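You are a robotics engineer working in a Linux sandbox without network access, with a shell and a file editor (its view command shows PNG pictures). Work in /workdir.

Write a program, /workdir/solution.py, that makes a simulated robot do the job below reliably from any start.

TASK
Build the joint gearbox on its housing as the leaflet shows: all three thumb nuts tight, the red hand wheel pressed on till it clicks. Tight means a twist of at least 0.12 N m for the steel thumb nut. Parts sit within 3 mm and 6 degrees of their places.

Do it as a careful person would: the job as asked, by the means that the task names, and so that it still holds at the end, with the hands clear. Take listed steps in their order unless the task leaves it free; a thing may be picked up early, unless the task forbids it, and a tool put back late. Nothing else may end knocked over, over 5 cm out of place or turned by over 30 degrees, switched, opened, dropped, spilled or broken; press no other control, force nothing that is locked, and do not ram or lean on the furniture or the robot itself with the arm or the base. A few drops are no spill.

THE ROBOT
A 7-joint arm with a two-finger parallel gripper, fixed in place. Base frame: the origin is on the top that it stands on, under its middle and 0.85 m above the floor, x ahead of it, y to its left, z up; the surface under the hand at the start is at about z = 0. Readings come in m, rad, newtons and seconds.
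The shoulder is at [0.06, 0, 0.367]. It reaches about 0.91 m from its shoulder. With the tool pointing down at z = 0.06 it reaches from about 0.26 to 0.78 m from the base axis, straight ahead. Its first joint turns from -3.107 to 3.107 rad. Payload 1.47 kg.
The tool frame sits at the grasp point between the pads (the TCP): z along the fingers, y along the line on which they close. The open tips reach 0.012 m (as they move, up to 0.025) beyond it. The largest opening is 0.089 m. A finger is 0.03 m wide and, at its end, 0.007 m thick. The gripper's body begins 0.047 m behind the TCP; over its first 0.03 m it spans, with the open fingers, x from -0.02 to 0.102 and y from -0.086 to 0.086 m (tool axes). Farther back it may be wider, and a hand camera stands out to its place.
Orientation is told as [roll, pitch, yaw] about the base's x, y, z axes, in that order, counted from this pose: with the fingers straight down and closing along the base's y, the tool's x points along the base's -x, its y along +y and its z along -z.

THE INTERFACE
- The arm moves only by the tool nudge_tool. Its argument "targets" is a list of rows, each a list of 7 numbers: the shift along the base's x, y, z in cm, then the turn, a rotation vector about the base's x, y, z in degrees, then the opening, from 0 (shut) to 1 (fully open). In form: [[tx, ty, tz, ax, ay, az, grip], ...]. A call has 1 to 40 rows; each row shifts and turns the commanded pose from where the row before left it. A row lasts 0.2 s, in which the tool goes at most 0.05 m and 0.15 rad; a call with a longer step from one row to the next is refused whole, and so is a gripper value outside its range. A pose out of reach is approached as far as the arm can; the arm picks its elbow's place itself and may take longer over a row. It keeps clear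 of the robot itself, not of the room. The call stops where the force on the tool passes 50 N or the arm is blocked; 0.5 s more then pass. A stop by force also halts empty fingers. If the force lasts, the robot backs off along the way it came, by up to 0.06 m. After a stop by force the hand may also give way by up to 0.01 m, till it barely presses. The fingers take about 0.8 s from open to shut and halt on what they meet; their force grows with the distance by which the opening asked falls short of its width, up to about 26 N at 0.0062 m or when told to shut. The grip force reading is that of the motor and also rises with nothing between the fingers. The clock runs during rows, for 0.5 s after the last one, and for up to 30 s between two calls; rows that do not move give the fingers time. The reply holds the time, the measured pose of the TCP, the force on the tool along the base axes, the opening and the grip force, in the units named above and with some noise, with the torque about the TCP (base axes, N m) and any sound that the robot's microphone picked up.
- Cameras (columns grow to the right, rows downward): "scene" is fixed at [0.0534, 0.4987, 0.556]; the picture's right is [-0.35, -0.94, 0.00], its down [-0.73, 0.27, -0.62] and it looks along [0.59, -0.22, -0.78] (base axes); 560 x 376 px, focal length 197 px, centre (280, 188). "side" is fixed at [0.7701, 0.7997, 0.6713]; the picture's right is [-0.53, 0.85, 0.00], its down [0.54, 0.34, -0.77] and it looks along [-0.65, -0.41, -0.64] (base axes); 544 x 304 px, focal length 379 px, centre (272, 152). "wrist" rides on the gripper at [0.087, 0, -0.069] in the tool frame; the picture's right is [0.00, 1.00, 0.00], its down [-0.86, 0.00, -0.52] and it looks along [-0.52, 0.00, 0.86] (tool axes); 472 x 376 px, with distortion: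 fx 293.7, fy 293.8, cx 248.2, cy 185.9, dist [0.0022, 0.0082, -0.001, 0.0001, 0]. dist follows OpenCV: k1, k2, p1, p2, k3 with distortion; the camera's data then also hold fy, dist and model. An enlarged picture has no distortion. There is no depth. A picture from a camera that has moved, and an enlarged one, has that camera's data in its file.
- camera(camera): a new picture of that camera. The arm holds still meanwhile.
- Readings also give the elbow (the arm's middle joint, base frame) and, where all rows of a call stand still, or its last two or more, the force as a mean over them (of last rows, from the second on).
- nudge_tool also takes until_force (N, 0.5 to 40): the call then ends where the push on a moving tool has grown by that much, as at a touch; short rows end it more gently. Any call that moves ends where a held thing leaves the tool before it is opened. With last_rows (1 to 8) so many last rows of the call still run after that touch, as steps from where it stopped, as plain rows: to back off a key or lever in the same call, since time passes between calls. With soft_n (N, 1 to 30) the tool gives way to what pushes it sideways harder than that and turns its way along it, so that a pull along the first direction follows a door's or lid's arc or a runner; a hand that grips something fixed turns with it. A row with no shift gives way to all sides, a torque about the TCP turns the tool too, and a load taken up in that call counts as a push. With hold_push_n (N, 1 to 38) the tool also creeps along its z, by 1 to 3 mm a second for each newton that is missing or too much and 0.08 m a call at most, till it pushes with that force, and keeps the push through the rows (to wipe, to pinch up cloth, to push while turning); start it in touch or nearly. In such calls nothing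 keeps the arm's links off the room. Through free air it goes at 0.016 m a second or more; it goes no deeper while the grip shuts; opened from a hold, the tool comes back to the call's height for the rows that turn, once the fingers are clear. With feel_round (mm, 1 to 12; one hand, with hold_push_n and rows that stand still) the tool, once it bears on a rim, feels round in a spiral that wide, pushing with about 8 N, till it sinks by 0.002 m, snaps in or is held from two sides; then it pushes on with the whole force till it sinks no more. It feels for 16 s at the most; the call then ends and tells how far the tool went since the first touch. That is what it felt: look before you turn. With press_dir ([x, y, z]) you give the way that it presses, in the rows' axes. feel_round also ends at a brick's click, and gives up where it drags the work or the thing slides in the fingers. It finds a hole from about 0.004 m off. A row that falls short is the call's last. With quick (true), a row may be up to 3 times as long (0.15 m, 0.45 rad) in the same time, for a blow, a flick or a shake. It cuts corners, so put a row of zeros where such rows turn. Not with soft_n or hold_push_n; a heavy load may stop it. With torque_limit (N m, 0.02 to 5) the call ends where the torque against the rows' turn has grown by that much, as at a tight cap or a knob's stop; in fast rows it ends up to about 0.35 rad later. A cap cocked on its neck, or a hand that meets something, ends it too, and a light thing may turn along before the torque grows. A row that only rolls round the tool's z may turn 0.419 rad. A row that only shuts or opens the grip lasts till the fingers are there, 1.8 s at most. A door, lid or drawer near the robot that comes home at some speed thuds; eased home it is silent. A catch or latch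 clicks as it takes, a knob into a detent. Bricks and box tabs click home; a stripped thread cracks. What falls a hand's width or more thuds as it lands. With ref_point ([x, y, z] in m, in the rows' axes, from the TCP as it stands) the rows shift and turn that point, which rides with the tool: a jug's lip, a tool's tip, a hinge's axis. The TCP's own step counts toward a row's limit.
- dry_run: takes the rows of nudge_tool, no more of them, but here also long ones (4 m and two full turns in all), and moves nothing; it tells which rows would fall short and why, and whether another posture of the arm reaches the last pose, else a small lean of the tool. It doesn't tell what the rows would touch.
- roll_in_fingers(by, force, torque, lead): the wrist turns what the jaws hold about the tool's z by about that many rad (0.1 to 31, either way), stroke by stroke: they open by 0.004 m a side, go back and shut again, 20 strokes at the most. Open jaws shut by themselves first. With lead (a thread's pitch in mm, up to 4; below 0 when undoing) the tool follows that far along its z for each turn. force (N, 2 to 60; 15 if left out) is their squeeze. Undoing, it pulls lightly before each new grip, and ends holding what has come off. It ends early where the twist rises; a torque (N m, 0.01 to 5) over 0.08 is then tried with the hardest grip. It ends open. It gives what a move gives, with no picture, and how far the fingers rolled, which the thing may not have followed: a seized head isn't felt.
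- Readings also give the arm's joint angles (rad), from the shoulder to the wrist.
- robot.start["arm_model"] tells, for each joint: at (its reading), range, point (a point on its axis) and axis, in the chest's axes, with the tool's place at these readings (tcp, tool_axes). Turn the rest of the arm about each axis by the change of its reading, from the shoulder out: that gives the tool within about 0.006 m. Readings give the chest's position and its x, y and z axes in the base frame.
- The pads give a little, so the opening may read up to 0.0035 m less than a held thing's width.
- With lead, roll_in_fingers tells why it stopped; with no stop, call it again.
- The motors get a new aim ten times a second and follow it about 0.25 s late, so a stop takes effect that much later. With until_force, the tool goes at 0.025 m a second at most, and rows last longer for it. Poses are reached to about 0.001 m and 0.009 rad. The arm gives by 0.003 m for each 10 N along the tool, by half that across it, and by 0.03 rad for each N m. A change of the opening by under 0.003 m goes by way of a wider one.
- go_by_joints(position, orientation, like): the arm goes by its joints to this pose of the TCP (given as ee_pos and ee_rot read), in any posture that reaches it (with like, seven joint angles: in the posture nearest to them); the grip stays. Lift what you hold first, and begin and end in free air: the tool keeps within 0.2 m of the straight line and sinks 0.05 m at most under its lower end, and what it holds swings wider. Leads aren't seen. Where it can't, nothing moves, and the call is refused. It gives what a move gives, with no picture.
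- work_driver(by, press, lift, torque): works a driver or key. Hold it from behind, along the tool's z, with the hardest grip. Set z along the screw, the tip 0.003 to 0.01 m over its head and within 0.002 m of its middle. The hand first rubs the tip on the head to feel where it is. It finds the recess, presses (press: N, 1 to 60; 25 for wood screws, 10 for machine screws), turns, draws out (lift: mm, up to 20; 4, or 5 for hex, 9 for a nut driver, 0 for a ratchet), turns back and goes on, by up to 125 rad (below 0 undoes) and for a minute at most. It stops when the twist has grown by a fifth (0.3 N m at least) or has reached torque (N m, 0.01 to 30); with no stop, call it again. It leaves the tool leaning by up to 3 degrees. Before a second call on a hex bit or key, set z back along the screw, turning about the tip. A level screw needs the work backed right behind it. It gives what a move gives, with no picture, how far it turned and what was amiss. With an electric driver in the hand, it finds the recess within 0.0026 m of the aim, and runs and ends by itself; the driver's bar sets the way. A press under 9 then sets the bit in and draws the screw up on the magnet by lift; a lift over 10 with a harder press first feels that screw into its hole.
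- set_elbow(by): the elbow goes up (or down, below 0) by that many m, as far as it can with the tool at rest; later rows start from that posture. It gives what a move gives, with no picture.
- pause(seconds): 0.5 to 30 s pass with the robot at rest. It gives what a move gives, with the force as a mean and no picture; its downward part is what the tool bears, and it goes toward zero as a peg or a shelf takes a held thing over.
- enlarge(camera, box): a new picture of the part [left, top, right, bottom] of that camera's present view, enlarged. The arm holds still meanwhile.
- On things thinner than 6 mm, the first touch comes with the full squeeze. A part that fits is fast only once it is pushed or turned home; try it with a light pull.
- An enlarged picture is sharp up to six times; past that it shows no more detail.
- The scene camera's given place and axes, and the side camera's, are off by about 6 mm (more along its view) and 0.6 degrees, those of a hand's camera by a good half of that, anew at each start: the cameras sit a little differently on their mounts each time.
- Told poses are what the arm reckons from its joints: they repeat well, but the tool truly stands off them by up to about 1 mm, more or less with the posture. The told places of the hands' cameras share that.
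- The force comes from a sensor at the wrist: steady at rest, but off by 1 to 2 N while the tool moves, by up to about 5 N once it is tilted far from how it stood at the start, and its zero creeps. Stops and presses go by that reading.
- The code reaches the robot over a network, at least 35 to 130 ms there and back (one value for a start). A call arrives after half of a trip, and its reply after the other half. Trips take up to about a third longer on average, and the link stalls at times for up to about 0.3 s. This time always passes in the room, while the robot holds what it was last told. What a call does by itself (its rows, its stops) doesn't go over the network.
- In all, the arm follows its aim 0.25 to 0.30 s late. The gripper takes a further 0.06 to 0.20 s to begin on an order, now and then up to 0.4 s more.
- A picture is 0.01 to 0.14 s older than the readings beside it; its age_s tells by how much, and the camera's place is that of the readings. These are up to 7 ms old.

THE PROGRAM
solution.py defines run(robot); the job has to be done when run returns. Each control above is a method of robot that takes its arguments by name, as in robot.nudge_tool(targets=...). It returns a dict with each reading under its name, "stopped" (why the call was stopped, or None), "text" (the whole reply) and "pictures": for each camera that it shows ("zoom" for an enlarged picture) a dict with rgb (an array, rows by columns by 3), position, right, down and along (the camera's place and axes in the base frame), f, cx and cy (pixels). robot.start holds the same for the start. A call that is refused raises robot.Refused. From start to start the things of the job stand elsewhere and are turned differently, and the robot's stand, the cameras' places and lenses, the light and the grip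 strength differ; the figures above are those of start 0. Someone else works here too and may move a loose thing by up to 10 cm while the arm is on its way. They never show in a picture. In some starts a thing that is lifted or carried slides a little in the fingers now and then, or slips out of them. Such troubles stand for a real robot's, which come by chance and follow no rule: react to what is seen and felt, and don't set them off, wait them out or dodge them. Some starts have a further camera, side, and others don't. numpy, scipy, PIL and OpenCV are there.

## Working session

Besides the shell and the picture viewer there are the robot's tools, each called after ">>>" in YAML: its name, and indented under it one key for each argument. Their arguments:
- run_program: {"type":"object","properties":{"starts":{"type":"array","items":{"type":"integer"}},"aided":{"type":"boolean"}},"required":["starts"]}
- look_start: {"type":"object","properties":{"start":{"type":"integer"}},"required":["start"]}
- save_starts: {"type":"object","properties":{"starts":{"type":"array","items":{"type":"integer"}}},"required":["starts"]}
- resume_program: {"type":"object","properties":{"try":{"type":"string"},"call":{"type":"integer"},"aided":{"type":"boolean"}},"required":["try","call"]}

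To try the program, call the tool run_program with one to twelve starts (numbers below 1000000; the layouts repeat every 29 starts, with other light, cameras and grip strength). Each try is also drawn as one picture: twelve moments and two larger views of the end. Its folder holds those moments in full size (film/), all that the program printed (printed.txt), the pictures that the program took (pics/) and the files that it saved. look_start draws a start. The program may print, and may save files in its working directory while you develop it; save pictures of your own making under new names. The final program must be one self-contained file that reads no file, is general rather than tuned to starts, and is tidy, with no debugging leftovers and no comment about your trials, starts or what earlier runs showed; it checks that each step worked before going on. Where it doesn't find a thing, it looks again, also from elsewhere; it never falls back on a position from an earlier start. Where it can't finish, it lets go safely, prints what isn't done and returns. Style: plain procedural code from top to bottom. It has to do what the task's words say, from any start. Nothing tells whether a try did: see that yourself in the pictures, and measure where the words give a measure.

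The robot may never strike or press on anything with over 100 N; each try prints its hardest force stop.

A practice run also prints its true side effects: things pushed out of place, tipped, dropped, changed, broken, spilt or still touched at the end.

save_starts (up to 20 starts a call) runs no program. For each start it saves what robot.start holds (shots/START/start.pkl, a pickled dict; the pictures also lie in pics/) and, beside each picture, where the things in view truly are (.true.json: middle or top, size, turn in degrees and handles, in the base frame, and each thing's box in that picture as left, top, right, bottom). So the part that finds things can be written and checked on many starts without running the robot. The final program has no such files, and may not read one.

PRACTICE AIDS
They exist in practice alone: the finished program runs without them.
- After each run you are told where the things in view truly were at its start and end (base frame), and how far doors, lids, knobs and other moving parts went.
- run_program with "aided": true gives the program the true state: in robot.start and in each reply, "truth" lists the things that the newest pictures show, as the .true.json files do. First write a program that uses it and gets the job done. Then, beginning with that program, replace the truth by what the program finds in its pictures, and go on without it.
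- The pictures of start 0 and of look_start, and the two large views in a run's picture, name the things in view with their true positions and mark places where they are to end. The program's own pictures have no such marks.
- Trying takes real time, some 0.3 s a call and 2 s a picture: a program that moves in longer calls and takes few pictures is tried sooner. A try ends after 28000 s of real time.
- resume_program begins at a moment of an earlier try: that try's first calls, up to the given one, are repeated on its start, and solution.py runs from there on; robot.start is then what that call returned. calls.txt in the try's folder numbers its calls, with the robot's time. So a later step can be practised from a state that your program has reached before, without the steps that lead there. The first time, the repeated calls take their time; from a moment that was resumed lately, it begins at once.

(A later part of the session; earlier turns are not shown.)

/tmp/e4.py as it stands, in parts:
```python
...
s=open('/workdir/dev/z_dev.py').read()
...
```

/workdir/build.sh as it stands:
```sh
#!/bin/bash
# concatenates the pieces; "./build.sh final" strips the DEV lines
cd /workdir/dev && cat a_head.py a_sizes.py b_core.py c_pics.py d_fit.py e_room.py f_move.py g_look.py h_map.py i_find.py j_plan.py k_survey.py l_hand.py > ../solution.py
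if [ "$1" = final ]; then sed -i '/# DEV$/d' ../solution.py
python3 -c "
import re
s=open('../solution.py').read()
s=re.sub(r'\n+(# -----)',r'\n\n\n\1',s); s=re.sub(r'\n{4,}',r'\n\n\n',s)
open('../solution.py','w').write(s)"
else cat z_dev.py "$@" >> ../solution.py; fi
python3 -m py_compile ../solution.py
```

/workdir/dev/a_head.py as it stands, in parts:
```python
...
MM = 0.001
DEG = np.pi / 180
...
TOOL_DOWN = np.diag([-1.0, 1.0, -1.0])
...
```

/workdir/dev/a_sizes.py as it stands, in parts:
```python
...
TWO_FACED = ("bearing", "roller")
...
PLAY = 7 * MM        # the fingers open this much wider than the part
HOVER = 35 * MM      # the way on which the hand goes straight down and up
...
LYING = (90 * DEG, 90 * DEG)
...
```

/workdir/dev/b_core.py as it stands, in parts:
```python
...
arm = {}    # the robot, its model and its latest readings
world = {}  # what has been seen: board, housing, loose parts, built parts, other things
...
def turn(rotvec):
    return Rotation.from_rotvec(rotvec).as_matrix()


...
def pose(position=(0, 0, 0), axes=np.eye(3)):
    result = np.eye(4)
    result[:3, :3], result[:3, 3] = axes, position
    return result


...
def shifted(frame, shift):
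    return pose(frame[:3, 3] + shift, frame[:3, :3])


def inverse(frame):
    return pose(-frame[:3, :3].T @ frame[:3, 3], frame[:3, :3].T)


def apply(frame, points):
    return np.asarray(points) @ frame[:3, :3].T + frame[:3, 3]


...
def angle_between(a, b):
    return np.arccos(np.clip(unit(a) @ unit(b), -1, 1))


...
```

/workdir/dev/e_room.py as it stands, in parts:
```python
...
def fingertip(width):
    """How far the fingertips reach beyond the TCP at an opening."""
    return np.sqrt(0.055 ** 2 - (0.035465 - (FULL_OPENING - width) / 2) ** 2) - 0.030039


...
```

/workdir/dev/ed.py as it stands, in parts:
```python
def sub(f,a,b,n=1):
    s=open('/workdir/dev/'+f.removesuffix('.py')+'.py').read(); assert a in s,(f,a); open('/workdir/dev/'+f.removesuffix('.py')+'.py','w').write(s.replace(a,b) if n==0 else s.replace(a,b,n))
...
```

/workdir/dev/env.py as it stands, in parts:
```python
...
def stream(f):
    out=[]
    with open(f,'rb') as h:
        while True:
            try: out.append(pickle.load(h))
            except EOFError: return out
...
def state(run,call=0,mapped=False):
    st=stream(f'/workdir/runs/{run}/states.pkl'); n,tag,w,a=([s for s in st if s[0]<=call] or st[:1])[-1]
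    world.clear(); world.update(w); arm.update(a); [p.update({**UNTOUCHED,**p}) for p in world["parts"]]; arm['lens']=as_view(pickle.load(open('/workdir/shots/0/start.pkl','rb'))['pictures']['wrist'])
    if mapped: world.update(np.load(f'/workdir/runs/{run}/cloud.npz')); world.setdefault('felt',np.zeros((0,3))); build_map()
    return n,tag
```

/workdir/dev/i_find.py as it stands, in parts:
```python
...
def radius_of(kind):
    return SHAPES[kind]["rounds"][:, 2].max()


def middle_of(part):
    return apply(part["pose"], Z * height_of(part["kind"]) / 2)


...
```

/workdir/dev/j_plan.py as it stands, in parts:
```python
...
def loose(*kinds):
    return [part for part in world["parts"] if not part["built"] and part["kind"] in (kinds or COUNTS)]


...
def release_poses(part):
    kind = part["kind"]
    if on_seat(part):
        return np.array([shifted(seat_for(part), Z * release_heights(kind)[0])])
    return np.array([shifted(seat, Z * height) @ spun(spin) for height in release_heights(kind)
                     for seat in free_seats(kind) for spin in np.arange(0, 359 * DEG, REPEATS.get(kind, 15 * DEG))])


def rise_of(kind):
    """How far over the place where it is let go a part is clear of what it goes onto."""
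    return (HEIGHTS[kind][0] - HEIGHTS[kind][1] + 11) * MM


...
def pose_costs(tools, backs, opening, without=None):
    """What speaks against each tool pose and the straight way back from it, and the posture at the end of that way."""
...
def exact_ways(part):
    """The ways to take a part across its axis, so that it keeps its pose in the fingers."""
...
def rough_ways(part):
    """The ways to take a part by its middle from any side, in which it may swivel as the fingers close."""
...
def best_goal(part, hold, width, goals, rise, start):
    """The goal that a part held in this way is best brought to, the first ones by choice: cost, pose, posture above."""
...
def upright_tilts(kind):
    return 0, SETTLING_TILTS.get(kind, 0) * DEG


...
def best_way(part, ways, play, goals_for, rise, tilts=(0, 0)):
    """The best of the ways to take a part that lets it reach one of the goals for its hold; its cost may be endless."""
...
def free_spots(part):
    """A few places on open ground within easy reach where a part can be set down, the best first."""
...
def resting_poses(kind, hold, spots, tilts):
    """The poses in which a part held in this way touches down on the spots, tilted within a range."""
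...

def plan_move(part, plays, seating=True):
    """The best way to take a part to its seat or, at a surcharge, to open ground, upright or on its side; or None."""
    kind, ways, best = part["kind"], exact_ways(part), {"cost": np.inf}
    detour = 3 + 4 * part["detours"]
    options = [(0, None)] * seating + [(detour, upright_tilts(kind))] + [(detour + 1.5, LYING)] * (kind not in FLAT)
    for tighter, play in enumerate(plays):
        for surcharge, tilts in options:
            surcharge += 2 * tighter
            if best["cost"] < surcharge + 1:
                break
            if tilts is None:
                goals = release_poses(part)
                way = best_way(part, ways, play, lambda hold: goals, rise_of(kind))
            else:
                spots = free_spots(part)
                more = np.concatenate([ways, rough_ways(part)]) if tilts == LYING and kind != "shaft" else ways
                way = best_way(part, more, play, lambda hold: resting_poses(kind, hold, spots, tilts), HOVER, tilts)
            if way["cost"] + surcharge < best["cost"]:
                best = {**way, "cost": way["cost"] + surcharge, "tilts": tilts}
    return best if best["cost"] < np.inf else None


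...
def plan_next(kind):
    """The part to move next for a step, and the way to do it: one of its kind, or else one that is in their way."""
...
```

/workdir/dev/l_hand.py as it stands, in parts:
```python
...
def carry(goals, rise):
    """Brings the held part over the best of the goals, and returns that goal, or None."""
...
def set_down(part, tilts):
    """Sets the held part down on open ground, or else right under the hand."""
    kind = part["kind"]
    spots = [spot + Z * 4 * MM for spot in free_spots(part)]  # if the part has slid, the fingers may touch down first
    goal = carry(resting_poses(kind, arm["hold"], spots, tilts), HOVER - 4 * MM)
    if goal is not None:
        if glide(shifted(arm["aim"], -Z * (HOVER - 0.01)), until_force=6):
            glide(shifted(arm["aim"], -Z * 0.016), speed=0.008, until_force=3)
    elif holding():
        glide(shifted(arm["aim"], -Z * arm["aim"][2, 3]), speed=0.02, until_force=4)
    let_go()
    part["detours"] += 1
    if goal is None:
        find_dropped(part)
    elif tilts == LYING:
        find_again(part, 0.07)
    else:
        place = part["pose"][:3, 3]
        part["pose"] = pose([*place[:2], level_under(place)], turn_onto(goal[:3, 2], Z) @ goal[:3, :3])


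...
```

View /tmp/m.png

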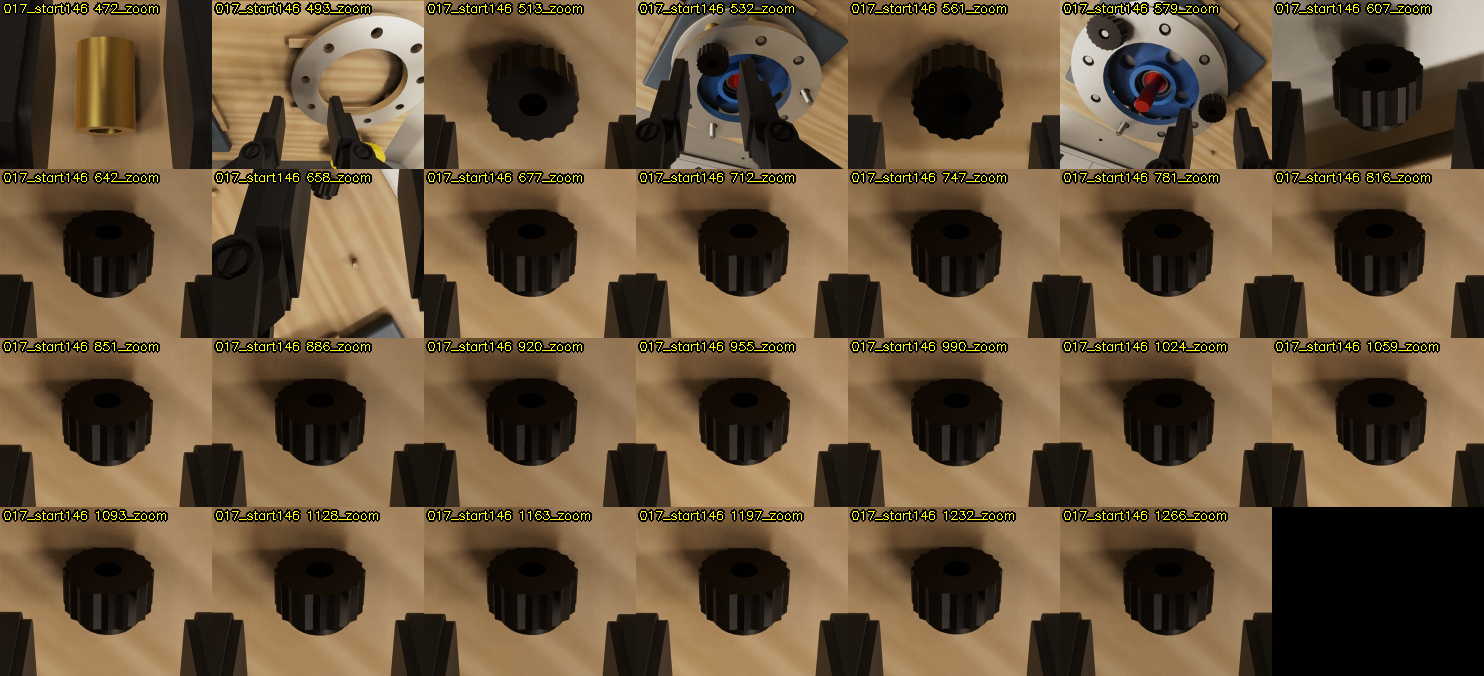

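```bash
cd /workdir && for d in runs/*; do s=${d##*start}; s=${s%%[^0-9]*}; [ -n "$s" ] && [ $((s%29)) = 1 ] && echo $d $(ls $d | grep -E 'pkl|log' | tr '\n' ' '); done; cat dev/env.py dev/t_plan.py dev/t_state.py fk.sh; sed -n 1,100p dev/a_sizes.py
```

```text
runs/008_start1 log.txt survey.pkl
runs/014_start59 log.txt look0454.pkl look0617.pkl look0679.pkl snaps.pkl states.pkl survey.pkl
runs/017_start146
import sys,os,pickle,json,time,glob
sys.path[:0]=['/workdir','/workdir/dev']
import solution as S
from solution import *
np.set_printoptions(suppress=True,linewidth=200,precision=3)
def unpack(v):
    v=dict(v); v['rgb']=cv2.imdecode(v['rgb'],1)
    if 'plain' in v: v['plain']=unpack(v['plain'])
    return v
def load(n):
    D=pickle.load(open(sorted(glob.glob(f'/workdir/runs/*_start{n}/survey.pkl'))[-1],'rb'))
    for k in('sharp','own'): D[k]=[unpack(v) for v in D.get(k,[])]
    D['out']=[[unpack(v) for v in t] for t in D['out']]
    st=pickle.load(open(f'/workdir/shots/{n%29}/start.pkl','rb'))
    arm.update(model=st['arm_model'],chest=np.array(st['chest position']),held=None,width=FULL_OPENING,mount=D['mount'],correction=D['corr'],joints=np.array(st['joint angles']),lens=as_view(st['pictures']['wrist']))
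    return D
def truth(n):
    T={}
    for c in('scene','side','wrist'):
        for t in json.load(open(f'/workdir/shots/{n%29}/pics/000_{c}.true.json'))['things']: T[tuple(t['centre'])]=t
    return list(T.values())
def bgr(v): return np.ascontiguousarray(v['rgb'][...,::-1])
def tile(ims,cols):
    h=max(i.shape[0] for i in ims); w=max(i.shape[1] for i in ims); M=np.zeros(((len(ims)+cols-1)//cols*h,cols*w,3),np.uint8)
    for k,i in enumerate(ims): M[k//cols*h:k//cols*h+i.shape[0],k%cols*w:k%cols*w+i.shape[1]]=i if i.ndim==3 else i[...,None]
    return M
def show(im,name='t'): cv2.imwrite(f'/workdir/pics/{name}.png',im)
def draw(v,kind,frame,sc=2,col=(0,255,0)):
    im=cv2.resize(bgr(v),None,fx=sc,fy=sc,interpolation=cv2.INTER_CUBIC)
    for p in (edge_pixels(v,frame,edges_for(kind)(frame,v))[1]+.5)*sc-.5: cv2.circle(im,(int(p[0]*8),int(p[1]*8)),4,col,-1,cv2.LINE_AA,3)
    return im
KEY={'shaft':'shaft','bearing':'bearing','roller':'roller','disc':'disc','ring':'cover ring','flange':'flange','nut':'nut','wheel':'wheel'}
def match(p,T):
    c=[(np.linalg.norm(middle_of(p)-t['centre'])*1e3,t['tilt'],t['yaw']) for t in T if KEY[p['kind']] in t['name']]
    return min(c) if c and min(c)[0]<15 else None
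def prep(n):
    D=load(n); B=D['board']; world.clear(); world.update(board=B,map=B,fixed=[],parts=[],doubts=[]); D['hs']=fit_board(D['sharp']); B=world['board']
    return D
def cloud(n,D):
    f=f'/workdir/dev/cache/cloud{n}.npy'
    if not os.path.exists(f):
        t=time.time(); P=[v['plain'] for v in D['sharp']]; np.save(f,rough_cloud([P[k:k+3] for k in ((1,3,5) if len(P)==8 else (0,2,4))]+D['out'])); print('cloud',time.time()-t)
    world['rough']=np.load(f); world['felt']=np.zeros((0,3))
def stream(f):
    out=[]
    with open(f,'rb') as h:
        while True:
            try: out.append(pickle.load(h))
            except EOFError: return out
def snaps(run): return [(n,unpack(v),fr) for n,v,fr in stream(f'/workdir/runs/{run}/snaps.pkl')]
def state(run,call=0,mapped=False):
    st=stream(f'/workdir/runs/{run}/states.pkl'); n,tag,w,a=([s for s in st if s[0]<=call] or st[:1])[-1]
    world.clear(); world.update(w); arm.update(a); [p.update({**UNTOUCHED,**p}) for p in world["parts"]]; arm['lens']=as_view(pickle.load(open('/workdir/shots/0/start.pkl','rb'))['pictures']['wrist'])
    if mapped: world.update(np.load(f'/workdir/runs/{run}/cloud.npz')); world.setdefault('felt',np.zeros((0,3))); build_map()
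    return n,tag
exec(open('/workdir/dev/env.py').read())
for n in map(int,sys.argv[1:]):
    D=load(n); del D; world.clear(); world.update(pickle.load(open(f'/tmp/world{n}.pkl','rb'))); t=time.time(); build_map(); print(n,'map %.1f'%(time.time()-t),end=' '); H=world['housing']; t=time.time()
    for kind in ('shaft','bearing','disc','roller','ring','nut','flange','wheel'):
        for k,p in enumerate(sorted([p for p in world['parts'] if p['kind']==kind],key=lambda p:-p['pose'][2,2])):
            xy=PINS[k] if kind=='roller' else STUDS[k] if kind=='nut' else (3,0) if kind in('bearing','disc') else (0,0)
            z=dict(ring=20,nut=28,flange=2,wheel=41).get(kind,0)
            seats=np.array([H@pose(np.array([*xy,z])*MM)@spun(a) for a in np.arange(0,2*np.pi-1e-6,REPEATS.get(kind,15*DEG))])
            w=plan_move(p,seats,0.05)
            L=apply(inverse(world['board']),middle_of(p))
            if not w: print('\n   NONE',kind,L,'t%.0f'%(angle_between(p['pose'][:3,2],Z)/DEG),end='')
            elif not w['direct'] or w['cost']>2.5 or w['lean']>0.2: print('\n  ',kind,L,'t%.0f'%(angle_between(p['pose'][:3,2],Z)/DEG),'direct' if w['direct'] else 'stage t%.0f'%(angle_between(w['goals'][0][:3,2],Z)/DEG),'lean %.0f aside %.0f slant %.0f cost %.1f'%(w['lean']/DEG,w['aside']*1e3,angle_between(w['tool'][:3,2],-Z)/DEG,w['cost']),end='')
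            p['pose']=seats[0]
    print('\n   %.0fs'%(time.time()-t))
"""plans the next move at a saved state: RUN CALL.."""
exec(open('/workdir/dev/t_gap.py').read().split('for run in')[0])
run=sys.argv[1]
for call in sys.argv[2:]:
    n,kind=state(run,int(call),True); B=inverse(world['board']); S.log=lambda *a:0; t=time.time()
    p,w=plan_next(kind)
    if not w: print(n,'NONE %.0fs'%(time.time()-t)); continue
    op=w.get('opening',0); g,T=truegap(w['tool'],op,w.get('push'),w.get('back')); l=B@w['tool']; f=apply(l,hand_balls(op)[:,:3])
    print(n,p['kind'],(apply(B,middle_of(p))*1e3).round(),'PUSH %s'%(B[:3,:3]@w['push']*1e3).round() if 'push' in w else 'tilts %s play %.1f'%(w['tilts'] and round(w['tilts'][1]/DEG),(op-w['width'])*1e3),'low',(f[f[:,2].argmin()]*1e3).round(),'z',l[:3,2].round(2),'x',l[:3,0].round(1),'cost %.1f true %.1f  %.0fs'%(w['cost'],g.min()*1e3,time.time()-t))
#!/bin/bash
export OMP_NUM_THREADS=1 OPENBLAS_NUM_THREADS=1
printf '%s\n' "$@" | xargs -P2 -I{} sh -c 'timeout 280 python3 /workdir/dev/t_fake.py {} > /tmp/fk{}.out 2>&1'
for n in "$@"; do tail -4 /tmp/fk$n.out | grep -v "is built"; grep -E "\|[0-9]+ +[A-Z]{2}|tight|no goal|rows|swing" /tmp/w$n/log.txt | grep -vE "HEARD|tilt 0  lean [0-9]+ slant [0-9]+ cost [01]\." | sed -E 's/\.[0-9]+( |\])/\1/g; s/ +/ /g' | cut -c1-200; done

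# A shape is made of rounds (x, y, radius, bottom, top); mouths (x, y, radius, height) are the rims on their faces.
# Grips (distance from the axis, width, bottom, top) are the places where the fingers may close on it.
# Where the hole in a shape matters, its solid is given by small rounds.
CIRCLE = np.array([(np.cos(k * 10 * DEG), np.sin(k * 10 * DEG)) for k in range(36)])
PINS = [(x, y) for x, y in 52 * CIRCLE[::4]]
STUDS = PINS[::3]
LEGS = [(29.5, 0), (0, 29.5), (-29.5, 0), (0, -29.5)]
SHAPES_MM = {
    "housing": {"rounds": [(0, 0, 65.5, -10, 0), (0, 0, 2.9, 0, 29)] + [(x, y, 2.8, 26, 40) for x, y in STUDS]
                + [(x, y, 3.5, 0, 26) for x, y in PINS],
                "mouths": [(0, 0, 2.2, 30)] + [(x, y, 2, 41) if (x, y) in STUDS else (x, y, 2.5, 27) for x, y in PINS]},
    "pegs": {"rounds": [(x, y, 3, 0, 23) for x in (-90, -45, 0) for y in (185, 230, 275)] + [(70, 125, 3, 0, 27)]},
    "shaft": {"rounds": [(3, 0, 10, 0, 12), (0, 0, 6, 12, 51.5)], "mouths": [(0, 0, 3.2, 0), (0, 0, 5, 53)],
              "grips": [(0, 12, 31, 51), (0, 12, 16, 36)]},
    "bearing": {"rounds": [(0, 0, 16, 0, 12)], "mouths": [(0, 0, r, z) for r in (14.4, 11.95, 10.2) for z in (0, 12)],
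                "grips": [(0, 32, 0, 12)]},
    "disc": {"rounds": [(0, 0, 44.65, 0, 10), (0, 0, 20.5, 10, 20)],
             "mouths": [(0, 0, 16.2, 20)] + [(x, y, 7, 10) for x, y in LEGS], "grips": [(0, 41, 10, 20)]},
    "roller": {"rounds": [(0, 0, 7, 0, 20)], "mouths": [(0, 0, 3.8, 0), (0, 0, 3.8, 20)], "grips": [(0, 14, 0, 20)]},
    "ring": {"rounds": [(0, 0, 64, 0, 8)], "mouths": [(0, 0, 39.75, 8)] + [(x, y, 4, 8) for x, y in PINS],
             "grips": [(50.3, 27.4, 0, 8), (-50.3, 27.4, 0, 8)],
             "solid": [(x, y, 12.3, 0, 8) for x, y in 51.9 * CIRCLE]},
    "nut": {"rounds": [(0, 0, 7, 0, 4), (0, 0, 10.8, 4, 14)], "mouths": [(0, 0, 3.3, 0), (0, 0, 3.3, 14)],
            "grips": [(0, 21.6, 4, 14)]},
    "flange": {"rounds": [(0, 0, 36, 18, 26), (0, 0, 14, 26, 38)] + [(x, y, 3.5, 0, 18) for x, y in LEGS],
               "mouths": [(0, 0, 6.3, 38)], "grips": [(0, 28, 26, 38), (0, 72, 18, 26)]},
    "wheel": {"rounds": [(0, 0, 16.5, 0, 18)], "mouths": [(0, 0, 6.2, 0)], "grips": [(0, 33, 0, 18)]},
}
SHAPES = {kind: {key: np.array(sizes) * MM for key, sizes in shape.items()} for kind, shape in SHAPES_MM.items()}
COUNTS = {"disc": 1, "flange": 1, "ring": 1, "wheel": 1, "shaft": 1, "roller": 9, "nut": 3, "bearing": 1}
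REPEATS = {"shaft": 360 * DEG, "disc": 90 * DEG, "ring": 40 * DEG, "flange": 90 * DEG}  # the others are round
TWO_FACED = ("bearing", "roller")
GREY = ("bearing", "ring")
FLAT = ("disc", "flange", "ring")
LEVEL = [0.01, 0.01, 0.01, 1e-5, 1e-5, 0.5]  # the slack of a fit that keeps a part's axis as it is
CAM = 3 * MM  # how far the shaft's cam is off its axis
DISC_RADIUS = SHAPES["disc"]["rounds"][0, 2]
DISC_LOBES = np.array([-2.96, -0.26, 0]) * MM
BOARD_HALF = np.array([0.125, 0.31])
BOARD_TOP = 18 * MM
WOOD_TINT = np.array([0.17, 0.30])  # logarithms of red over green and of green over blue
PLATE_HALF = 75 * MM
FLOOR_RADIUS = 64 * MM
FLOOR_TOP = 38 * MM
# The board, the housing's plate with the strips round it, and the two sticks under the ring, in the board's frame.
BOARD_BOXES = np.array([[(-125, -310, -100), (125, 310, 18)], [(-84, -84, 0), (84, 84, 29)],
                        [(11, -302, 0), (20, -169, 26)], [(91, -302, 0), (100, -169, 26)]]) * MM

# The robot's own stand, in the base frame.
STAND_BOXES = np.array([[(-0.137, -0.131, 0.068), (0.139, 0.216, 0.102)]])
STAND_ROUNDS = np.array([(0, 0, 0.107, 0, 0.1), (0.06, 0, 0.066, 0.1, 0.3), (0.06, 0, 0.085, 0.27, 0.43),
                         (-0.1, 0.168, 0.05, 0.1, 1.0)])

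# The map of the other things round the board.
MAP_CELL = 4 * MM
MAP_CORNER = np.array([-0.48, -0.66, 0])
MAP_CELLS = (240, 330, 120)
UNSEEN_HEIGHT = 0.31
EYE_HEIGHT = 0.46

PAD_HALF = 14.3 * MM
PAD_SETBACK = 0.9 * MM
ROW_TIME = 0.2
PLAY = 7 * MM        # the fingers open this much wider than the part
HOVER = 35 * MM      # the way on which the hand goes straight down and up
STEEPEST = 73 * DEG  # the most that the hand leans
LYING = (90 * DEG, 90 * DEG)
SETTLING_TILTS = {"roller": 20, "nut": 22, "wheel": 25, "bearing": 25}  # degrees from which a part drops onto its face
TIGHT = 0.135        # the twist (N m) that a nut has to stand

# The leaflet's steps, with the heights of a part's underside over the housing's floor: where it meets what it goes
# onto, how far it slides by itself, and where it sits in the end.
HEIGHTS = {"shaft": (30, 0, 0), "bearing": (53, 0, 0), "disc": (53, 0, 0), "roller": (41, 0, 0), "ring": (53, 20, 20),
           "nut": (41, 34, 28), "flange": (35, 2, 2), "wheel": (53, 42, 41)}
# How far a part keeps outwards at some heights over its seat: the bearing clear of the shaft, a roller of the disc.
SWERVES = {"bearing": ((15, 21), (0, -2)), "roller": ((2, 7, 13, 17), (0, 0.6, 0.6, 0))}
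```

```bash
cd /workdir && ls runs/014_start59 | grep -v jpg; ./build.sh && cat > /tmp/t1.py <<'E'
exec(open('/workdir/dev/env.py').read())
S.log=lambda *a:0
st=stream('/workdir/runs/014_start59/states.pkl'); print([(s[0],s[1]) for s in st])
E
python3 /tmp/t1.py; grep -n "NUT" runs/014_start59/log.txt
```

```text
calls.txt
cloud.npz
film
film.png
log.txt
look0454.pkl
look0617.pkl
look0679.pkl
pics
printed.txt
snaps.pkl
solution.py
states.pkl
survey.pkl
[(154, 'shaft'), (181, 'bearing'), (201, 'disc'), (241, 'disc'), (271, 'roller'), (290, 'roller'), (310, 'roller'), (330, 'roller'), (348, 'roller'), (366, 'roller'), (384, 'roller'), (402, 'roller'), (420, 'roller'), (454, 'roller'), (472, 'ring'), (491, 'nut'), (536, 'nut'), (583, 'nut'), (617, 'nut'), (679, 'nut'), (726, 'flange'), (739, 'flange'), (767, 'wheel'), (797, 'end')]
167:491|1771 NUT [ 22.04 133.21  25.  ] tilt 0  lean 0 slant 0 cost 0.2
187:536|2095 NUT [ 94.2  152.09  25.  ] tilt 0  lean 0 slant 0 cost 0.1
207:583|2425 NUT [-81.35 329.7   10.72] tilt 90 STAGE 90 lean 98 slant 8 cost 5.9
213:617|2506 NUT [ 80.03 190.38  28.78] tilt 90  lean 68 slant 22 cost 3.7
242:679|3023 NUT [48.11 11.82 76.02] tilt 90  lean 23 slant 68 cost 2.0
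```

```bash
cd /workdir && cat > /tmp/t2.py <<'E'
exec(open('/workdir/dev/env.py').read())
S.log=lambda *a:0
n,kind=state('014_start59',617,True)
B=world['board']; print(B, arm['shoulder'], apply(inverse(B),arm['shoulder']))
p=loose('nut')[0]; print(apply(inverse(B),middle_of(p))*1e3, p['pose'][:3,2]@B[:3,:3], p['detours'], apply(inverse(B),np.array([.345,.501,.028])))
m=middle_of(p); f0=p['pose'].copy()
for a in range(0,360,30):
    p['pose']=pose(m,turn(Z*a*DEG))@shifted(f0,-m)
    t=time.time(); ways=exact_ways(p); goals=release_poses(p); spots=free_spots(p)
    c0=best_way(p,ways,PLAY,lambda h:goals,rise_of('nut'))['cost']
    ut=upright_tilts('nut')
    w1=best_way(p,ways,PLAY,lambda h:resting_poses('nut',h,spots,ut),HOVER,ut)
    w2=best_way(p,np.concatenate([ways,rough_ways(p)]),PLAY,lambda h:resting_poses('nut',h,spots,LYING),HOVER,LYING)
    print(a,(p['pose'][:3,2]@B[:3,:3]).round(2),'seat %.1f upright %.1f lying %.1f'%(c0,w1['cost'],w2['cost']),'%.0fs'%(time.time()-t),flush=True)
E
python3 /tmp/t2.py
```

```text
[[ 1.    -0.002 -0.     0.265]
 [ 0.002  1.    -0.     0.31 ]
 [ 0.     0.     1.    -0.   ]
 [ 0.     0.     0.     1.   ]] [0.06  0.    0.367] [-0.205 -0.31   0.367]
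[ 80.028 190.378  28.777] [0.705 0.709 0.004] 1 [0.08  0.191 0.028]
0 [0.7  0.71 0.  ] seat 3.2 upright 2.0 lying 0.1 3s
30 [0.26 0.97 0.  ] seat 3.2 upright 2.0 lying 0.1 3s
60 [-0.26  0.97  0.  ] seat 3.1 upright 2.0 lying 0.1 4s
90 [-0.71  0.7   0.  ] seat 2.8 upright 2.0 lying 0.1 5s
120 [-0.97  0.26  0.  ] seat 2.6 upright 2.1 lying 0.1 5s
150 [-0.97 -0.26  0.  ] seat 2.2 upright 2.1 lying 0.1 5s
180 [-0.7  -0.71  0.  ] seat 4.1 upright 2.6 lying 0.1 7s
210 [-0.26 -0.97  0.  ] seat 4.0 upright 2.5 lying 0.1 6s
240 [ 0.26 -0.97  0.  ] seat 2.1 upright 2.0 lying 0.1 5s
270 [ 0.71 -0.7   0.  ] seat 3.4 upright 2.0 lying 0.1 5s
300 [ 0.97 -0.26  0.  ] seat 3.6 upright 2.5 lying 0.1 6s
330 [0.97 0.26 0.  ] seat 3.9 upright 2.8 lying 0.2 6s
```

```bash
cd /workdir && for d in runs/01[2-6]_*; do [ -f $d/log.txt ] && grep -E "NUT" $d/log.txt | grep -vE "tilt 0  lean [0-9]+ slant [0-9]+ cost [01]\." | sed -E "s/\.[0-9]+( |\])/\1/g; s/ +/ /g; s/^/${d#runs/} /"; done | cut -c1-120
```

```text
013_start63 665|2275 NUT [ 6 325 7. ] tilt 0 lean 0 slant 0 cost 3.3
013_start65 571|2187 NUT [ 30 320 10] tilt 59 STAGE 90 lean 93 slant 38 cost 12.0
013_start65 607|2268 NUT [ 30 319 10] tilt 56 STAGE 90 lean 83 slant 30 cost 10.8
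013_start65 644|2365 NUT [ 30 320 10] tilt 57 STAGE 90 lean 77 slant 22 cost 12.5
013_start65 681|2440 NUT [ 32 321 10] tilt 52 STAGE 90 lean 79 slant 30 cost 13.6
013_start65 715|2527 NUT [ 78 188 28 ] tilt 90 lean 30 slant 60 cost 1.7
013_start68 540|1760 NUT [146 -16 10] tilt 89 STAGE 90 lean 90 slant 1 cost 4.9
013_start68 574|1832 NUT [ 79 190 28] tilt 90 lean 53 slant 38 cost 3.4
013_start74 595|2227 NUT [-55 379 7. ] tilt 0 lean 22 slant 23 cost 2.3
013_start81 492|1961 NUT [141 276 10 ] tilt 90 STAGE 90 lean 90 slant 0 cost 6.2
013_start81 522|2023 NUT [ 90 189 28] tilt 89 lean 60 slant 29 cost 3.4
013_start85 438|1195 NUT [135 10 10] tilt 89 lean 68 slant 22 cost 3.8
014_start59 583|2425 NUT [-81 329 10] tilt 90 STAGE 90 lean 98 slant 8 cost 5.9
014_start59 617|2506 NUT [ 80 190 28] tilt 90 lean 68 slant 22 cost 3.7
014_start59 679|3023 NUT [48 11 76] tilt 90 lean 23 slant 68 cost 2.0
014_start76 626|2703 NUT [135 264 10] tilt 53 STAGE 90 lean 78 slant 30 cost 8.6
014_start76 660|2787 NUT [-101 126 28 ] tilt 90 lean 22 slant 67 cost 2.0
014_start80 394|1734 NUT [126 334 7. ] tilt 0 STAGE 22 lean 15 slant 15 cost 10.7
014_start80 432|1864 NUT [126 334 7. ] tilt 0 STAGE 22 lean 15 slant 15 cost 11.8
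014_start80 472|2007 NUT [126 334 7. ] tilt 0 STAGE 22 lean 15 slant 15 cost 13.7
014_start80 511|2138 NUT [126 334 7. ] tilt 0 STAGE 22 lean 22 slant 22 cost 15.3
014_start80 550|2273 NUT [126 334 7. ] tilt 0 STAGE 22 lean 15 slant 15 cost 18.5
014_start80 590|2429 NUT [126 334 7. ] tilt 0 STAGE 22 lean 30 slant 30 cost 20.0
014_start80 596|2518 NUT [126 337 7. ] tilt 0 STAGE 22 lean 15 slant 15 cost 20.6
014_start94 575|2833 NUT [ 30 319 10] tilt 59 STAGE 90 lean 93 slant 38 cost 13.1
014_start94 649|3030 NUT [-125 319 10] tilt 52 lean 53 slant 0 cost 2.1
015_start132 519|1733 NUT [ 69 207 28] tilt 89 lean 68 slant 22 cost 3.3
015_start132 559|1886 NUT [-55 380 7. ] tilt 0 lean 52 slant 52 cost 4.6
015_start132 700|3906 NUT [-139 137 10] tilt 90 STAGE 90 lean 90 slant 0 cost 5.0
015_start132 740|3959 NUT [ 6 190 30 ] tilt 137 STAGE 90 lean 112 slant 24 cost 9.4
015_start132 774|4009 NUT [ 79 190 28] tilt 89 lean 68 slant 21 cost 2.9
015_start87 564|2088 NUT [ 52 327 10] tilt 90 STAGE 90 lean 112 slant 22 cost 9.6
015_start87 598|2137 NUT [-99 130 28] tilt 90 lean 22 slant 67 cost 2.0
015_start89 508|1826 NUT [ 98 321 7. ] tilt 0 lean 30 slant 30 cost 5.3
015_start89 646|2325 NUT [-13 72 40] tilt 96 lean 68 slant 29 cost 2.7
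015_start89 678|2386 NUT [-12 73 48] tilt 81 STAGE 90 lean 82 slant 1 cost 5.6
015_start89 710|2445 NUT [-2 74 44 ] tilt 79 STAGE 90 lean 82 slant 3 cost 5.6
015_start89 742|2518 NUT [ 23 -21 64] tilt 118 lean 53 slant 65 cost 8.4
015_start89 774|2576 NUT [-1 72 57] tilt 96 STAGE 90 lean 90 slant 6 cost 6.7
015_start89 806|2641 NUT [ 8 74 44] tilt 81 STAGE 90 lean 98 slant 17 cost 6.2
015_start89 861|2776 NUT [-56 58 38] tilt 108 STAGE 90 lean 105 slant 3 cost 5.4
016_start109 434|1407 NUT [126 334 7. ] tilt 0 STAGE 22 lean 15 slant 15 cost 10.8
016_start121 512|1714 NUT [ 6 324 7. ] tilt 0 lean 0 slant 0 cost 4.4
016_start124 679|1938 NUT [-16 324 7. ] tilt 0 lean 15 slant 15 cost 6.7
016_start124 714|2007 NUT [-16 324 7. ] tilt 0 lean 45 slant 45 cost 12.0
016_start124 781|2264 NUT [-135 77 10] tilt 91 STAGE 90 lean 91 slant 0 cost 10.1
016_start124 815|2355 NUT [-103 131 28] tilt 90 lean 68 slant 22 cost 3.9
016_start124 871|2694 NUT [-160 292 10] tilt 91 lean 38 slant 53 cost 2.6
016_start126 507|1583 NUT [146 -15 10] tilt 89 STAGE 90 lean 90 slant 1 cost 4.9
016_start126 541|1640 NUT [ 79 189 28] tilt 90 lean 68 slant 22 cost 4.8
016_start139 553|1807 NUT [141 276 10] tilt 90 STAGE 90 lean 90 slant 0 cost 6.6
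016_start139 585|1858 NUT [ 90 189 28] tilt 89 lean 68 slant 22 cost 2.9
016_start143 442|1433 NUT [134 10 10] tilt 88 lean 68 slant 20 cost 4.6
```

```bash
cd /workdir && sed -n 1555,1676p solution.py | grep -v "# DEV" | head -0; cat dev/k_survey.py | grep -v "# DEV" | sed -n '75,130p'
```

```text
        part["pose"] = grounded(part["kind"], part["pose"])
    return True


def grounded(kind, frame):
    """A part's pose, set onto the table or the board if it is all but there."""
    lowest = apply(frame, rim_points(kind))[:, 2].min()
    drop = min(np.array([0, *BOARD_BOXES[:, 1, 2]]) - lowest, key=abs)
    return shifted(frame, Z * drop) if abs(drop) < 4 * MM else frame


def look_for(kind, place, radius):
    """Looks from several sides for missing or moved parts round a place. Tells whether one of a kind was found."""
    place = place * [1, 1, 0]
    steps = np.arange(-radius, radius, 3 * MM)
    places = grid(steps, steps, np.arange(5, 86, 5) * MM) + place
    above = np.clip(apply(inverse(world["board"]), place), [-0.2, -0.3, 0], [0.08, 0.3, 0]) + Z * (0.27 + radius)
    eyes = apply(world["board"], above + 0.085 * radial(around(4) + np.pi / 4))
    views = [sharp_view(places[::4, ::4, 3].reshape(-1, 3))
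             for _ in viewpoints(eyes, unit(place - apply(world["board"], above)))]
    if len(views) < 2:
        return False
    gone = [part for part in loose() if np.abs(middle_of(part) - place)[:2].max() < radius and is_gone(part, views)]
    world["parts"] = [part for part in world["parts"] if not any(part is other for other in gone)]
    known = len(world["parts"])
    spot_parts(views, places, {other: COUNTS[other] - len(built(other) + loose(other)) for other in (kind, *COUNTS)})
    world["fine"] = np.vstack([world["fine"], fine_cloud(views, world["parts"][known:])])
    build_map()
    for part in world["parts"][known:]:
        part["pose"] = grounded(part["kind"], part["pose"])
    return any(part["kind"] == kind for part in world["parts"][known:])


def search(kind):
    """Looks over the whole board and round it for missing parts of a kind. Tells whether any was found."""
    places = [(0, 0.25), (0, 0), (0, -0.25), (-0.25, 0.2), (0.25, 0.15), (0.25, -0.2), (0.05, -0.5), (-0.3, -0.1)]
    return any(look_for(kind, apply(world["board"], [x, y, 0]), 0.17) for x, y in places)


def find_again(part, radius=0.13):
    """Replaces a part that is not as it was thought to be by what can be found of it."""
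    world["parts"] = [other for other in world["parts"] if other is not part]
    if look_for(part["kind"], middle_of(part), radius):
        loose(part["kind"])[-1].update(detours=part["detours"], missed=part["missed"])
```

```bash
cd /workdir && cat > /tmp/e.py <<'E'
exec(open('/workdir/dev/ed.py').read())
sub('j_plan.py','[(detour + 1.5, LYING)]','[(1.5 * detour, LYING)]')
sub('j_plan.py','''def plan_move(part, plays''','''def handy_first(part, frames):
    """Poses of a lying part, those first in which the hand has room to take it again aslant from over its top."""
    width, aslant = 2 * radius_of(part["kind"]), turn(Y * 55 * DEG) @ TOOL_DOWN
    tools = np.array([pose(middle_of({**part, "pose": frame}), turn(Z * np.arctan2(frame[1, 2], frame[0, 2])) @ aslant)
                      for frame in frames])
    costs = pose_costs(pose(Z * 0.012) @ tools @ pose(-Z * fingertip(width)), Z * HOVER, width + PLAY, part)[0]
    return frames[np.argsort(costs > 1, kind="stable")]


def plan_move(part, plays''')
sub('l_hand.py','''    kind = part["kind"]
    spots = [spot + Z * 4 * MM for spot in free_spots(part)]  # if the part has slid, the fingers may touch down first
    goal = carry(resting_poses(kind, arm["hold"], spots, tilts), HOVER - 4 * MM)
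''','''    spots = [spot + Z * 4 * MM for spot in free_spots(part)]  # if the part has slid, the fingers may touch down first
    goals = resting_poses(part["kind"], arm["hold"], spots, tilts)
    goal = carry(handy_first(part, goals) if spots and tilts == LYING else goals, HOVER - 4 * MM)
''')
E
cat dev/ed.py; python3 /tmp/e.py && ./build.sh && cat > /tmp/t3.py <<'E'
exec(open('/workdir/dev/env.py').read())
S.log=lambda *a:0
for run,call in [a.split(':') for a in sys.argv[1:]]:
    n,kind=state(run,int(call),True); B=world['board']
    p,w=plan_next(kind)
    if not w or w.get('tilts')!=LYING: print(run,call,'not lying',w and w.get('tilts')); continue
    spots=[s+Z*4*MM for s in free_spots(p)]; goals=resting_poses(p['kind'],w['hold'],spots,LYING); f0=p['pose']
    out=[]
    for gs in (goals,handy_first(p,goals)):
        p['pose']=f0
        c,g,j=best_goal(p,w['hold'],w['width'],gs,HOVER,w['joints'])
        p['pose']=shifted(g,-Z*4*MM); p['detours']=1
        if p['kind'] in TWO_FACED: pass
        w2=plan_move(p,[PLAY,PLAY/2],p['kind']==kind)
        out.append('%s %s c%.1f -> %s lean %.0f slant %.0f c%.1f'%((apply(inverse(B),middle_of(p))*1e3).round()[:2],(g[:3,2]@B[:3,:3]).round(1)[:2],c,w2['tilts'] and round(w2['tilts'][1]/DEG),angle_between(w2['hold'][:3,2],-Z)/DEG,angle_between(w2['tool'][:3,2],-Z)/DEG,w2['cost']))
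    print(run,call,p['kind'],' | '.join(out),flush=True)
E
python3 /tmp/t3.py 014_start59:583 014_start76:626 015_start132:700 015_start87:564 016_start124:781 016_start126:507 016_start139:553; grep -h "STAGE 90" runs/016*/log.txt | grep -v NUT | wc -l; for d in runs/016*; do grep "STAGE 90" $d/log.txt | grep -v NUT | sed -E "s/^([0-9]+)\|.*/${d#runs/}:\1/"; done | tr '\n' ' '
```

```text
def sub(f,a,b,n=1):
    s=open('/workdir/dev/'+f.removesuffix('.py')+'.py').read(); assert a in s,(f,a); open('/workdir/dev/'+f.removesuffix('.py')+'.py','w').write(s.replace(a,b) if n==0 else s.replace(a,b,n))
def between(f,a,b,new):
    s=open('/workdir/dev/'+f.removesuffix('.py')+'.py').read(); i=s.index(a); j=s.index(b,i) if b else len(s); open('/workdir/dev/'+f.removesuffix('.py')+'.py','w').write(s[:i]+new+s[j:])
014_start59 583 nut [ 80. 190.] [0.7 0.7] c0.0 -> None lean 68 slant 22 c3.4 | [ 80. 190.] [ 0.7 -0.7] c0.1 -> None lean 38 slant 52 c2.8
014_start76 626 nut [ 80. 190.] [ 0.2 -1. ] c0.1 -> None lean 22 slant 68 c2.2 | [ 70. 260.] [ 0.2 -1. ] c0.1 -> None lean 22 slant 68 c2.2
015_start132 700 nut [ 80. 190.] [ 1.  -0.3] c0.0 -> None lean 68 slant 22 c3.5 | [ 80. 190.] [ 0.5 -0.9] c0.1 -> None lean 68 slant 22 c3.1
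015_start87 564 nut [-100.  130.] [-0.9  0.5] c0.1 -> None lean 23 slant 68 c1.9 | [-30. 130.] [-1.  0.] c0.1 -> None lean 23 slant 68 c2.0
016_start124 781 nut [-100.  130.] [-0.5  0.9] c0.0 -> None lean 68 slant 22 c3.2 | [-190.   70.] [-0.7  0.7] c0.0 -> None lean 30 slant 60 c2.3
016_start126 507 nut [ 80. 190.] [1. 0.] c0.1 -> None lean 68 slant 23 c5.2 | [-100.  130.] [1.  0.3] c0.0 -> None lean 23 slant 68 c2.3
016_start139 553 nut [ 90. 190.] [0.8 0.6] c0.0 -> None lean 67 slant 23 c3.0 | [ 90. 190.] [-0.6  0.8] c0.1 -> None lean 38 slant 52 c3.2
15
016_start109:489 016_start121:389 016_start124:192 016_start124:502 016_start127:380 016_start137:443 016_start137:481 016_start137:571 016_start91:159 016_start91:504 016_start91:538 016_start91:578 016_start91:618 016_start91:657 016_start91:696 
```

```bash
cd /workdir && python3 /tmp/t3.py 016_start109:489 016_start121:389 016_start124:192 016_start124:502 016_start127:380 016_start137:571 016_start91:159; grep -E "\|[0-9]+ +[A-Z]{2}|grip" runs/016_start91/log.txt | grep -v HEARD | awk -F'|' '$1>=500 && $1<780' | sed -E 's/\.[0-9]+( |\])/\1/g; s/ +/ /g' | cut -c1-150
```

```text
016_start109 489 roller [-100.  130.] [1.  0.3] c0.1 -> None lean 30 slant 60 c4.0 | [-100.  130.] [1.  0.3] c0.1 -> None lean 30 slant 60 c4.0
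016_start121 389 roller [ 70. 200.] [ 0.3 -1. ] c0.1 -> None lean 38 slant 52 c3.9 | [ 70. 200.] [ 0.3 -1. ] c0.1 -> None lean 38 slant 52 c3.9
016_start124 192 bearing [ 80. 190.] [1.  0.3] c0.2 -> 25 lean 90 slant 0 c9.4 | [-80. 130.] [1.  0.3] c0.0 -> None lean 52 slant 38 c6.4
016_start124 502 roller [-100.  130.] [0.8 0.5] c0.1 -> None lean 60 slant 30 c4.3 | [ 80. 190.] [ 0.5 -0.8] c0.1 -> None lean 38 slant 52 c3.6
016_start127 380 roller [ 80. 190.] [-0.5  0.9] c0.1 -> None lean 45 slant 45 c4.0 | [ 70. 260.] [-1.   0.3] c0.1 -> None lean 38 slant 52 c4.3
016_start137 571 roller [-100.  130.] [0.9 0.5] c0.1 -> None lean 45 slant 45 c4.1 | [-30. 130.] [ 1. -0.] c0.1 -> None lean 45 slant 45 c3.9
016_start91 159 shaft [-10. 130.] [ 1. -0.] c0.1 -> None lean 53 slant 37 c2.9 | [-10. 130.] [ 1. -0.] c0.1 -> None lean 53 slant 37 c2.9
504|1399 ROLLER [-87 324 7] tilt 89 STAGE 90 lean 90 slant 1 cost 6.7
538|1438 LOOKED for roller [0 0 0. ] 0 4 [('r', 0.88, array([201., 684., 7.]), 89)]
538|1445 ROLLER [-63 374 6] tilt 90 STAGE 90 lean 90 slant 0 cost 8.7
547|1460 TOUCHED known 16 mapped 10 [-28 391 61]
547|1460 grip 28 of 22 [-0 0 0] [-0 -0 25]
578|1487 LOOKED for roller [0 0 0. ] 0 4 [('r', 0.88, array([201., 684., 7.]), 89)]
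578|1492 ROLLER [-63 374 7] tilt 90 STAGE 90 lean 90 slant 0 cost 10.2
587|1507 TOUCHED known 16 mapped 10 [-28 390 61]
587|1507 grip 28 of 22 [0 0. 0] [-0 -0 24]
618|1535 LOOKED for roller [0 0 0. ] 0 4 [('r', 0.88, array([201., 684., 7.]), 89)]
618|1541 ROLLER [-63 374 7] tilt 89 STAGE 90 lean 89 slant 0 cost 12.0
626|1557 TOUCHED known 15 mapped 10 [-87 390 60]
626|1557 grip 25 of 18 [-0 -0 0] [-0 0 23]
657|1585 LOOKED for roller [0 0 0. ] 0 4 [('r', 0.91, array([201., 684., 7.]), 89)]
657|1591 ROLLER [-63 374 7] tilt 89 STAGE 90 lean 89 slant 0 cost 13.0
665|1607 TOUCHED known 16 mapped 7 [-22 396. 61]
665|1610 grip 31 of 24 [-0 -0 1] [-0 0 24]
696|1640 LOOKED for roller [0 0 0. ] 0 4 [('r', 0.86, array([201., 684., 7.]), 89)]
696|1646 ROLLER [-64 374 6] tilt 90 STAGE 90 lean 97 slant 8 cost 15.0
704|1666 grip 14 of 22 [0 0 0] [-0 -0 -0]
731|1708 LOOKED for roller [0 0 0. ] 0 4 [('r', 0.91, array([358., 515., 25.]), 89)]
731|1710 ROLLER [ 92 205 25] tilt 89 lean 38 slant 52 cost 3.6
738|1723 grip 14 of 14 [0 0 0] [ 0 -0 -0]
749|1753 RING [ 54 -234 30. ] tilt 0 lean 7 slant 7 cost 0.4
756|1765 grip 26 of 27 [0 0 0] [-0 -0 0]
768|1793 NUT [ 46 152 25. ] tilt 0 lean 0 slant 0 cost 0.2
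775|1804 grip 21 of 21 [ 0 -0 0] [-0 0. -0]
```

```bash
cd /workdir && grep -E "tilt (8|9)[0-9] STAGE 2" runs/*/log.txt | sed -E 's/\.[0-9]+( |\])/\1/g; s/ +/ /g' | cut -c1-150
```

```text
runs/011_start37/log.txt:210|711 BEARING [ 80 188 33] tilt 90 STAGE 25 lean 90 slant 0 cost 8.9
runs/011_start46/log.txt:664|1967 NUT [ 77 192 28] tilt 91 STAGE 22 lean 82 slant 9 cost 9.0
runs/014_start115/log.txt:255|1081 BEARING [-189 119 15] tilt 90 STAGE 25 lean 75 slant 15 cost 5.2
runs/016_start124/log.txt:234|960 BEARING [ 82 182 33] tilt 90 STAGE 25 lean 90 slant 0 cost 9.4
```

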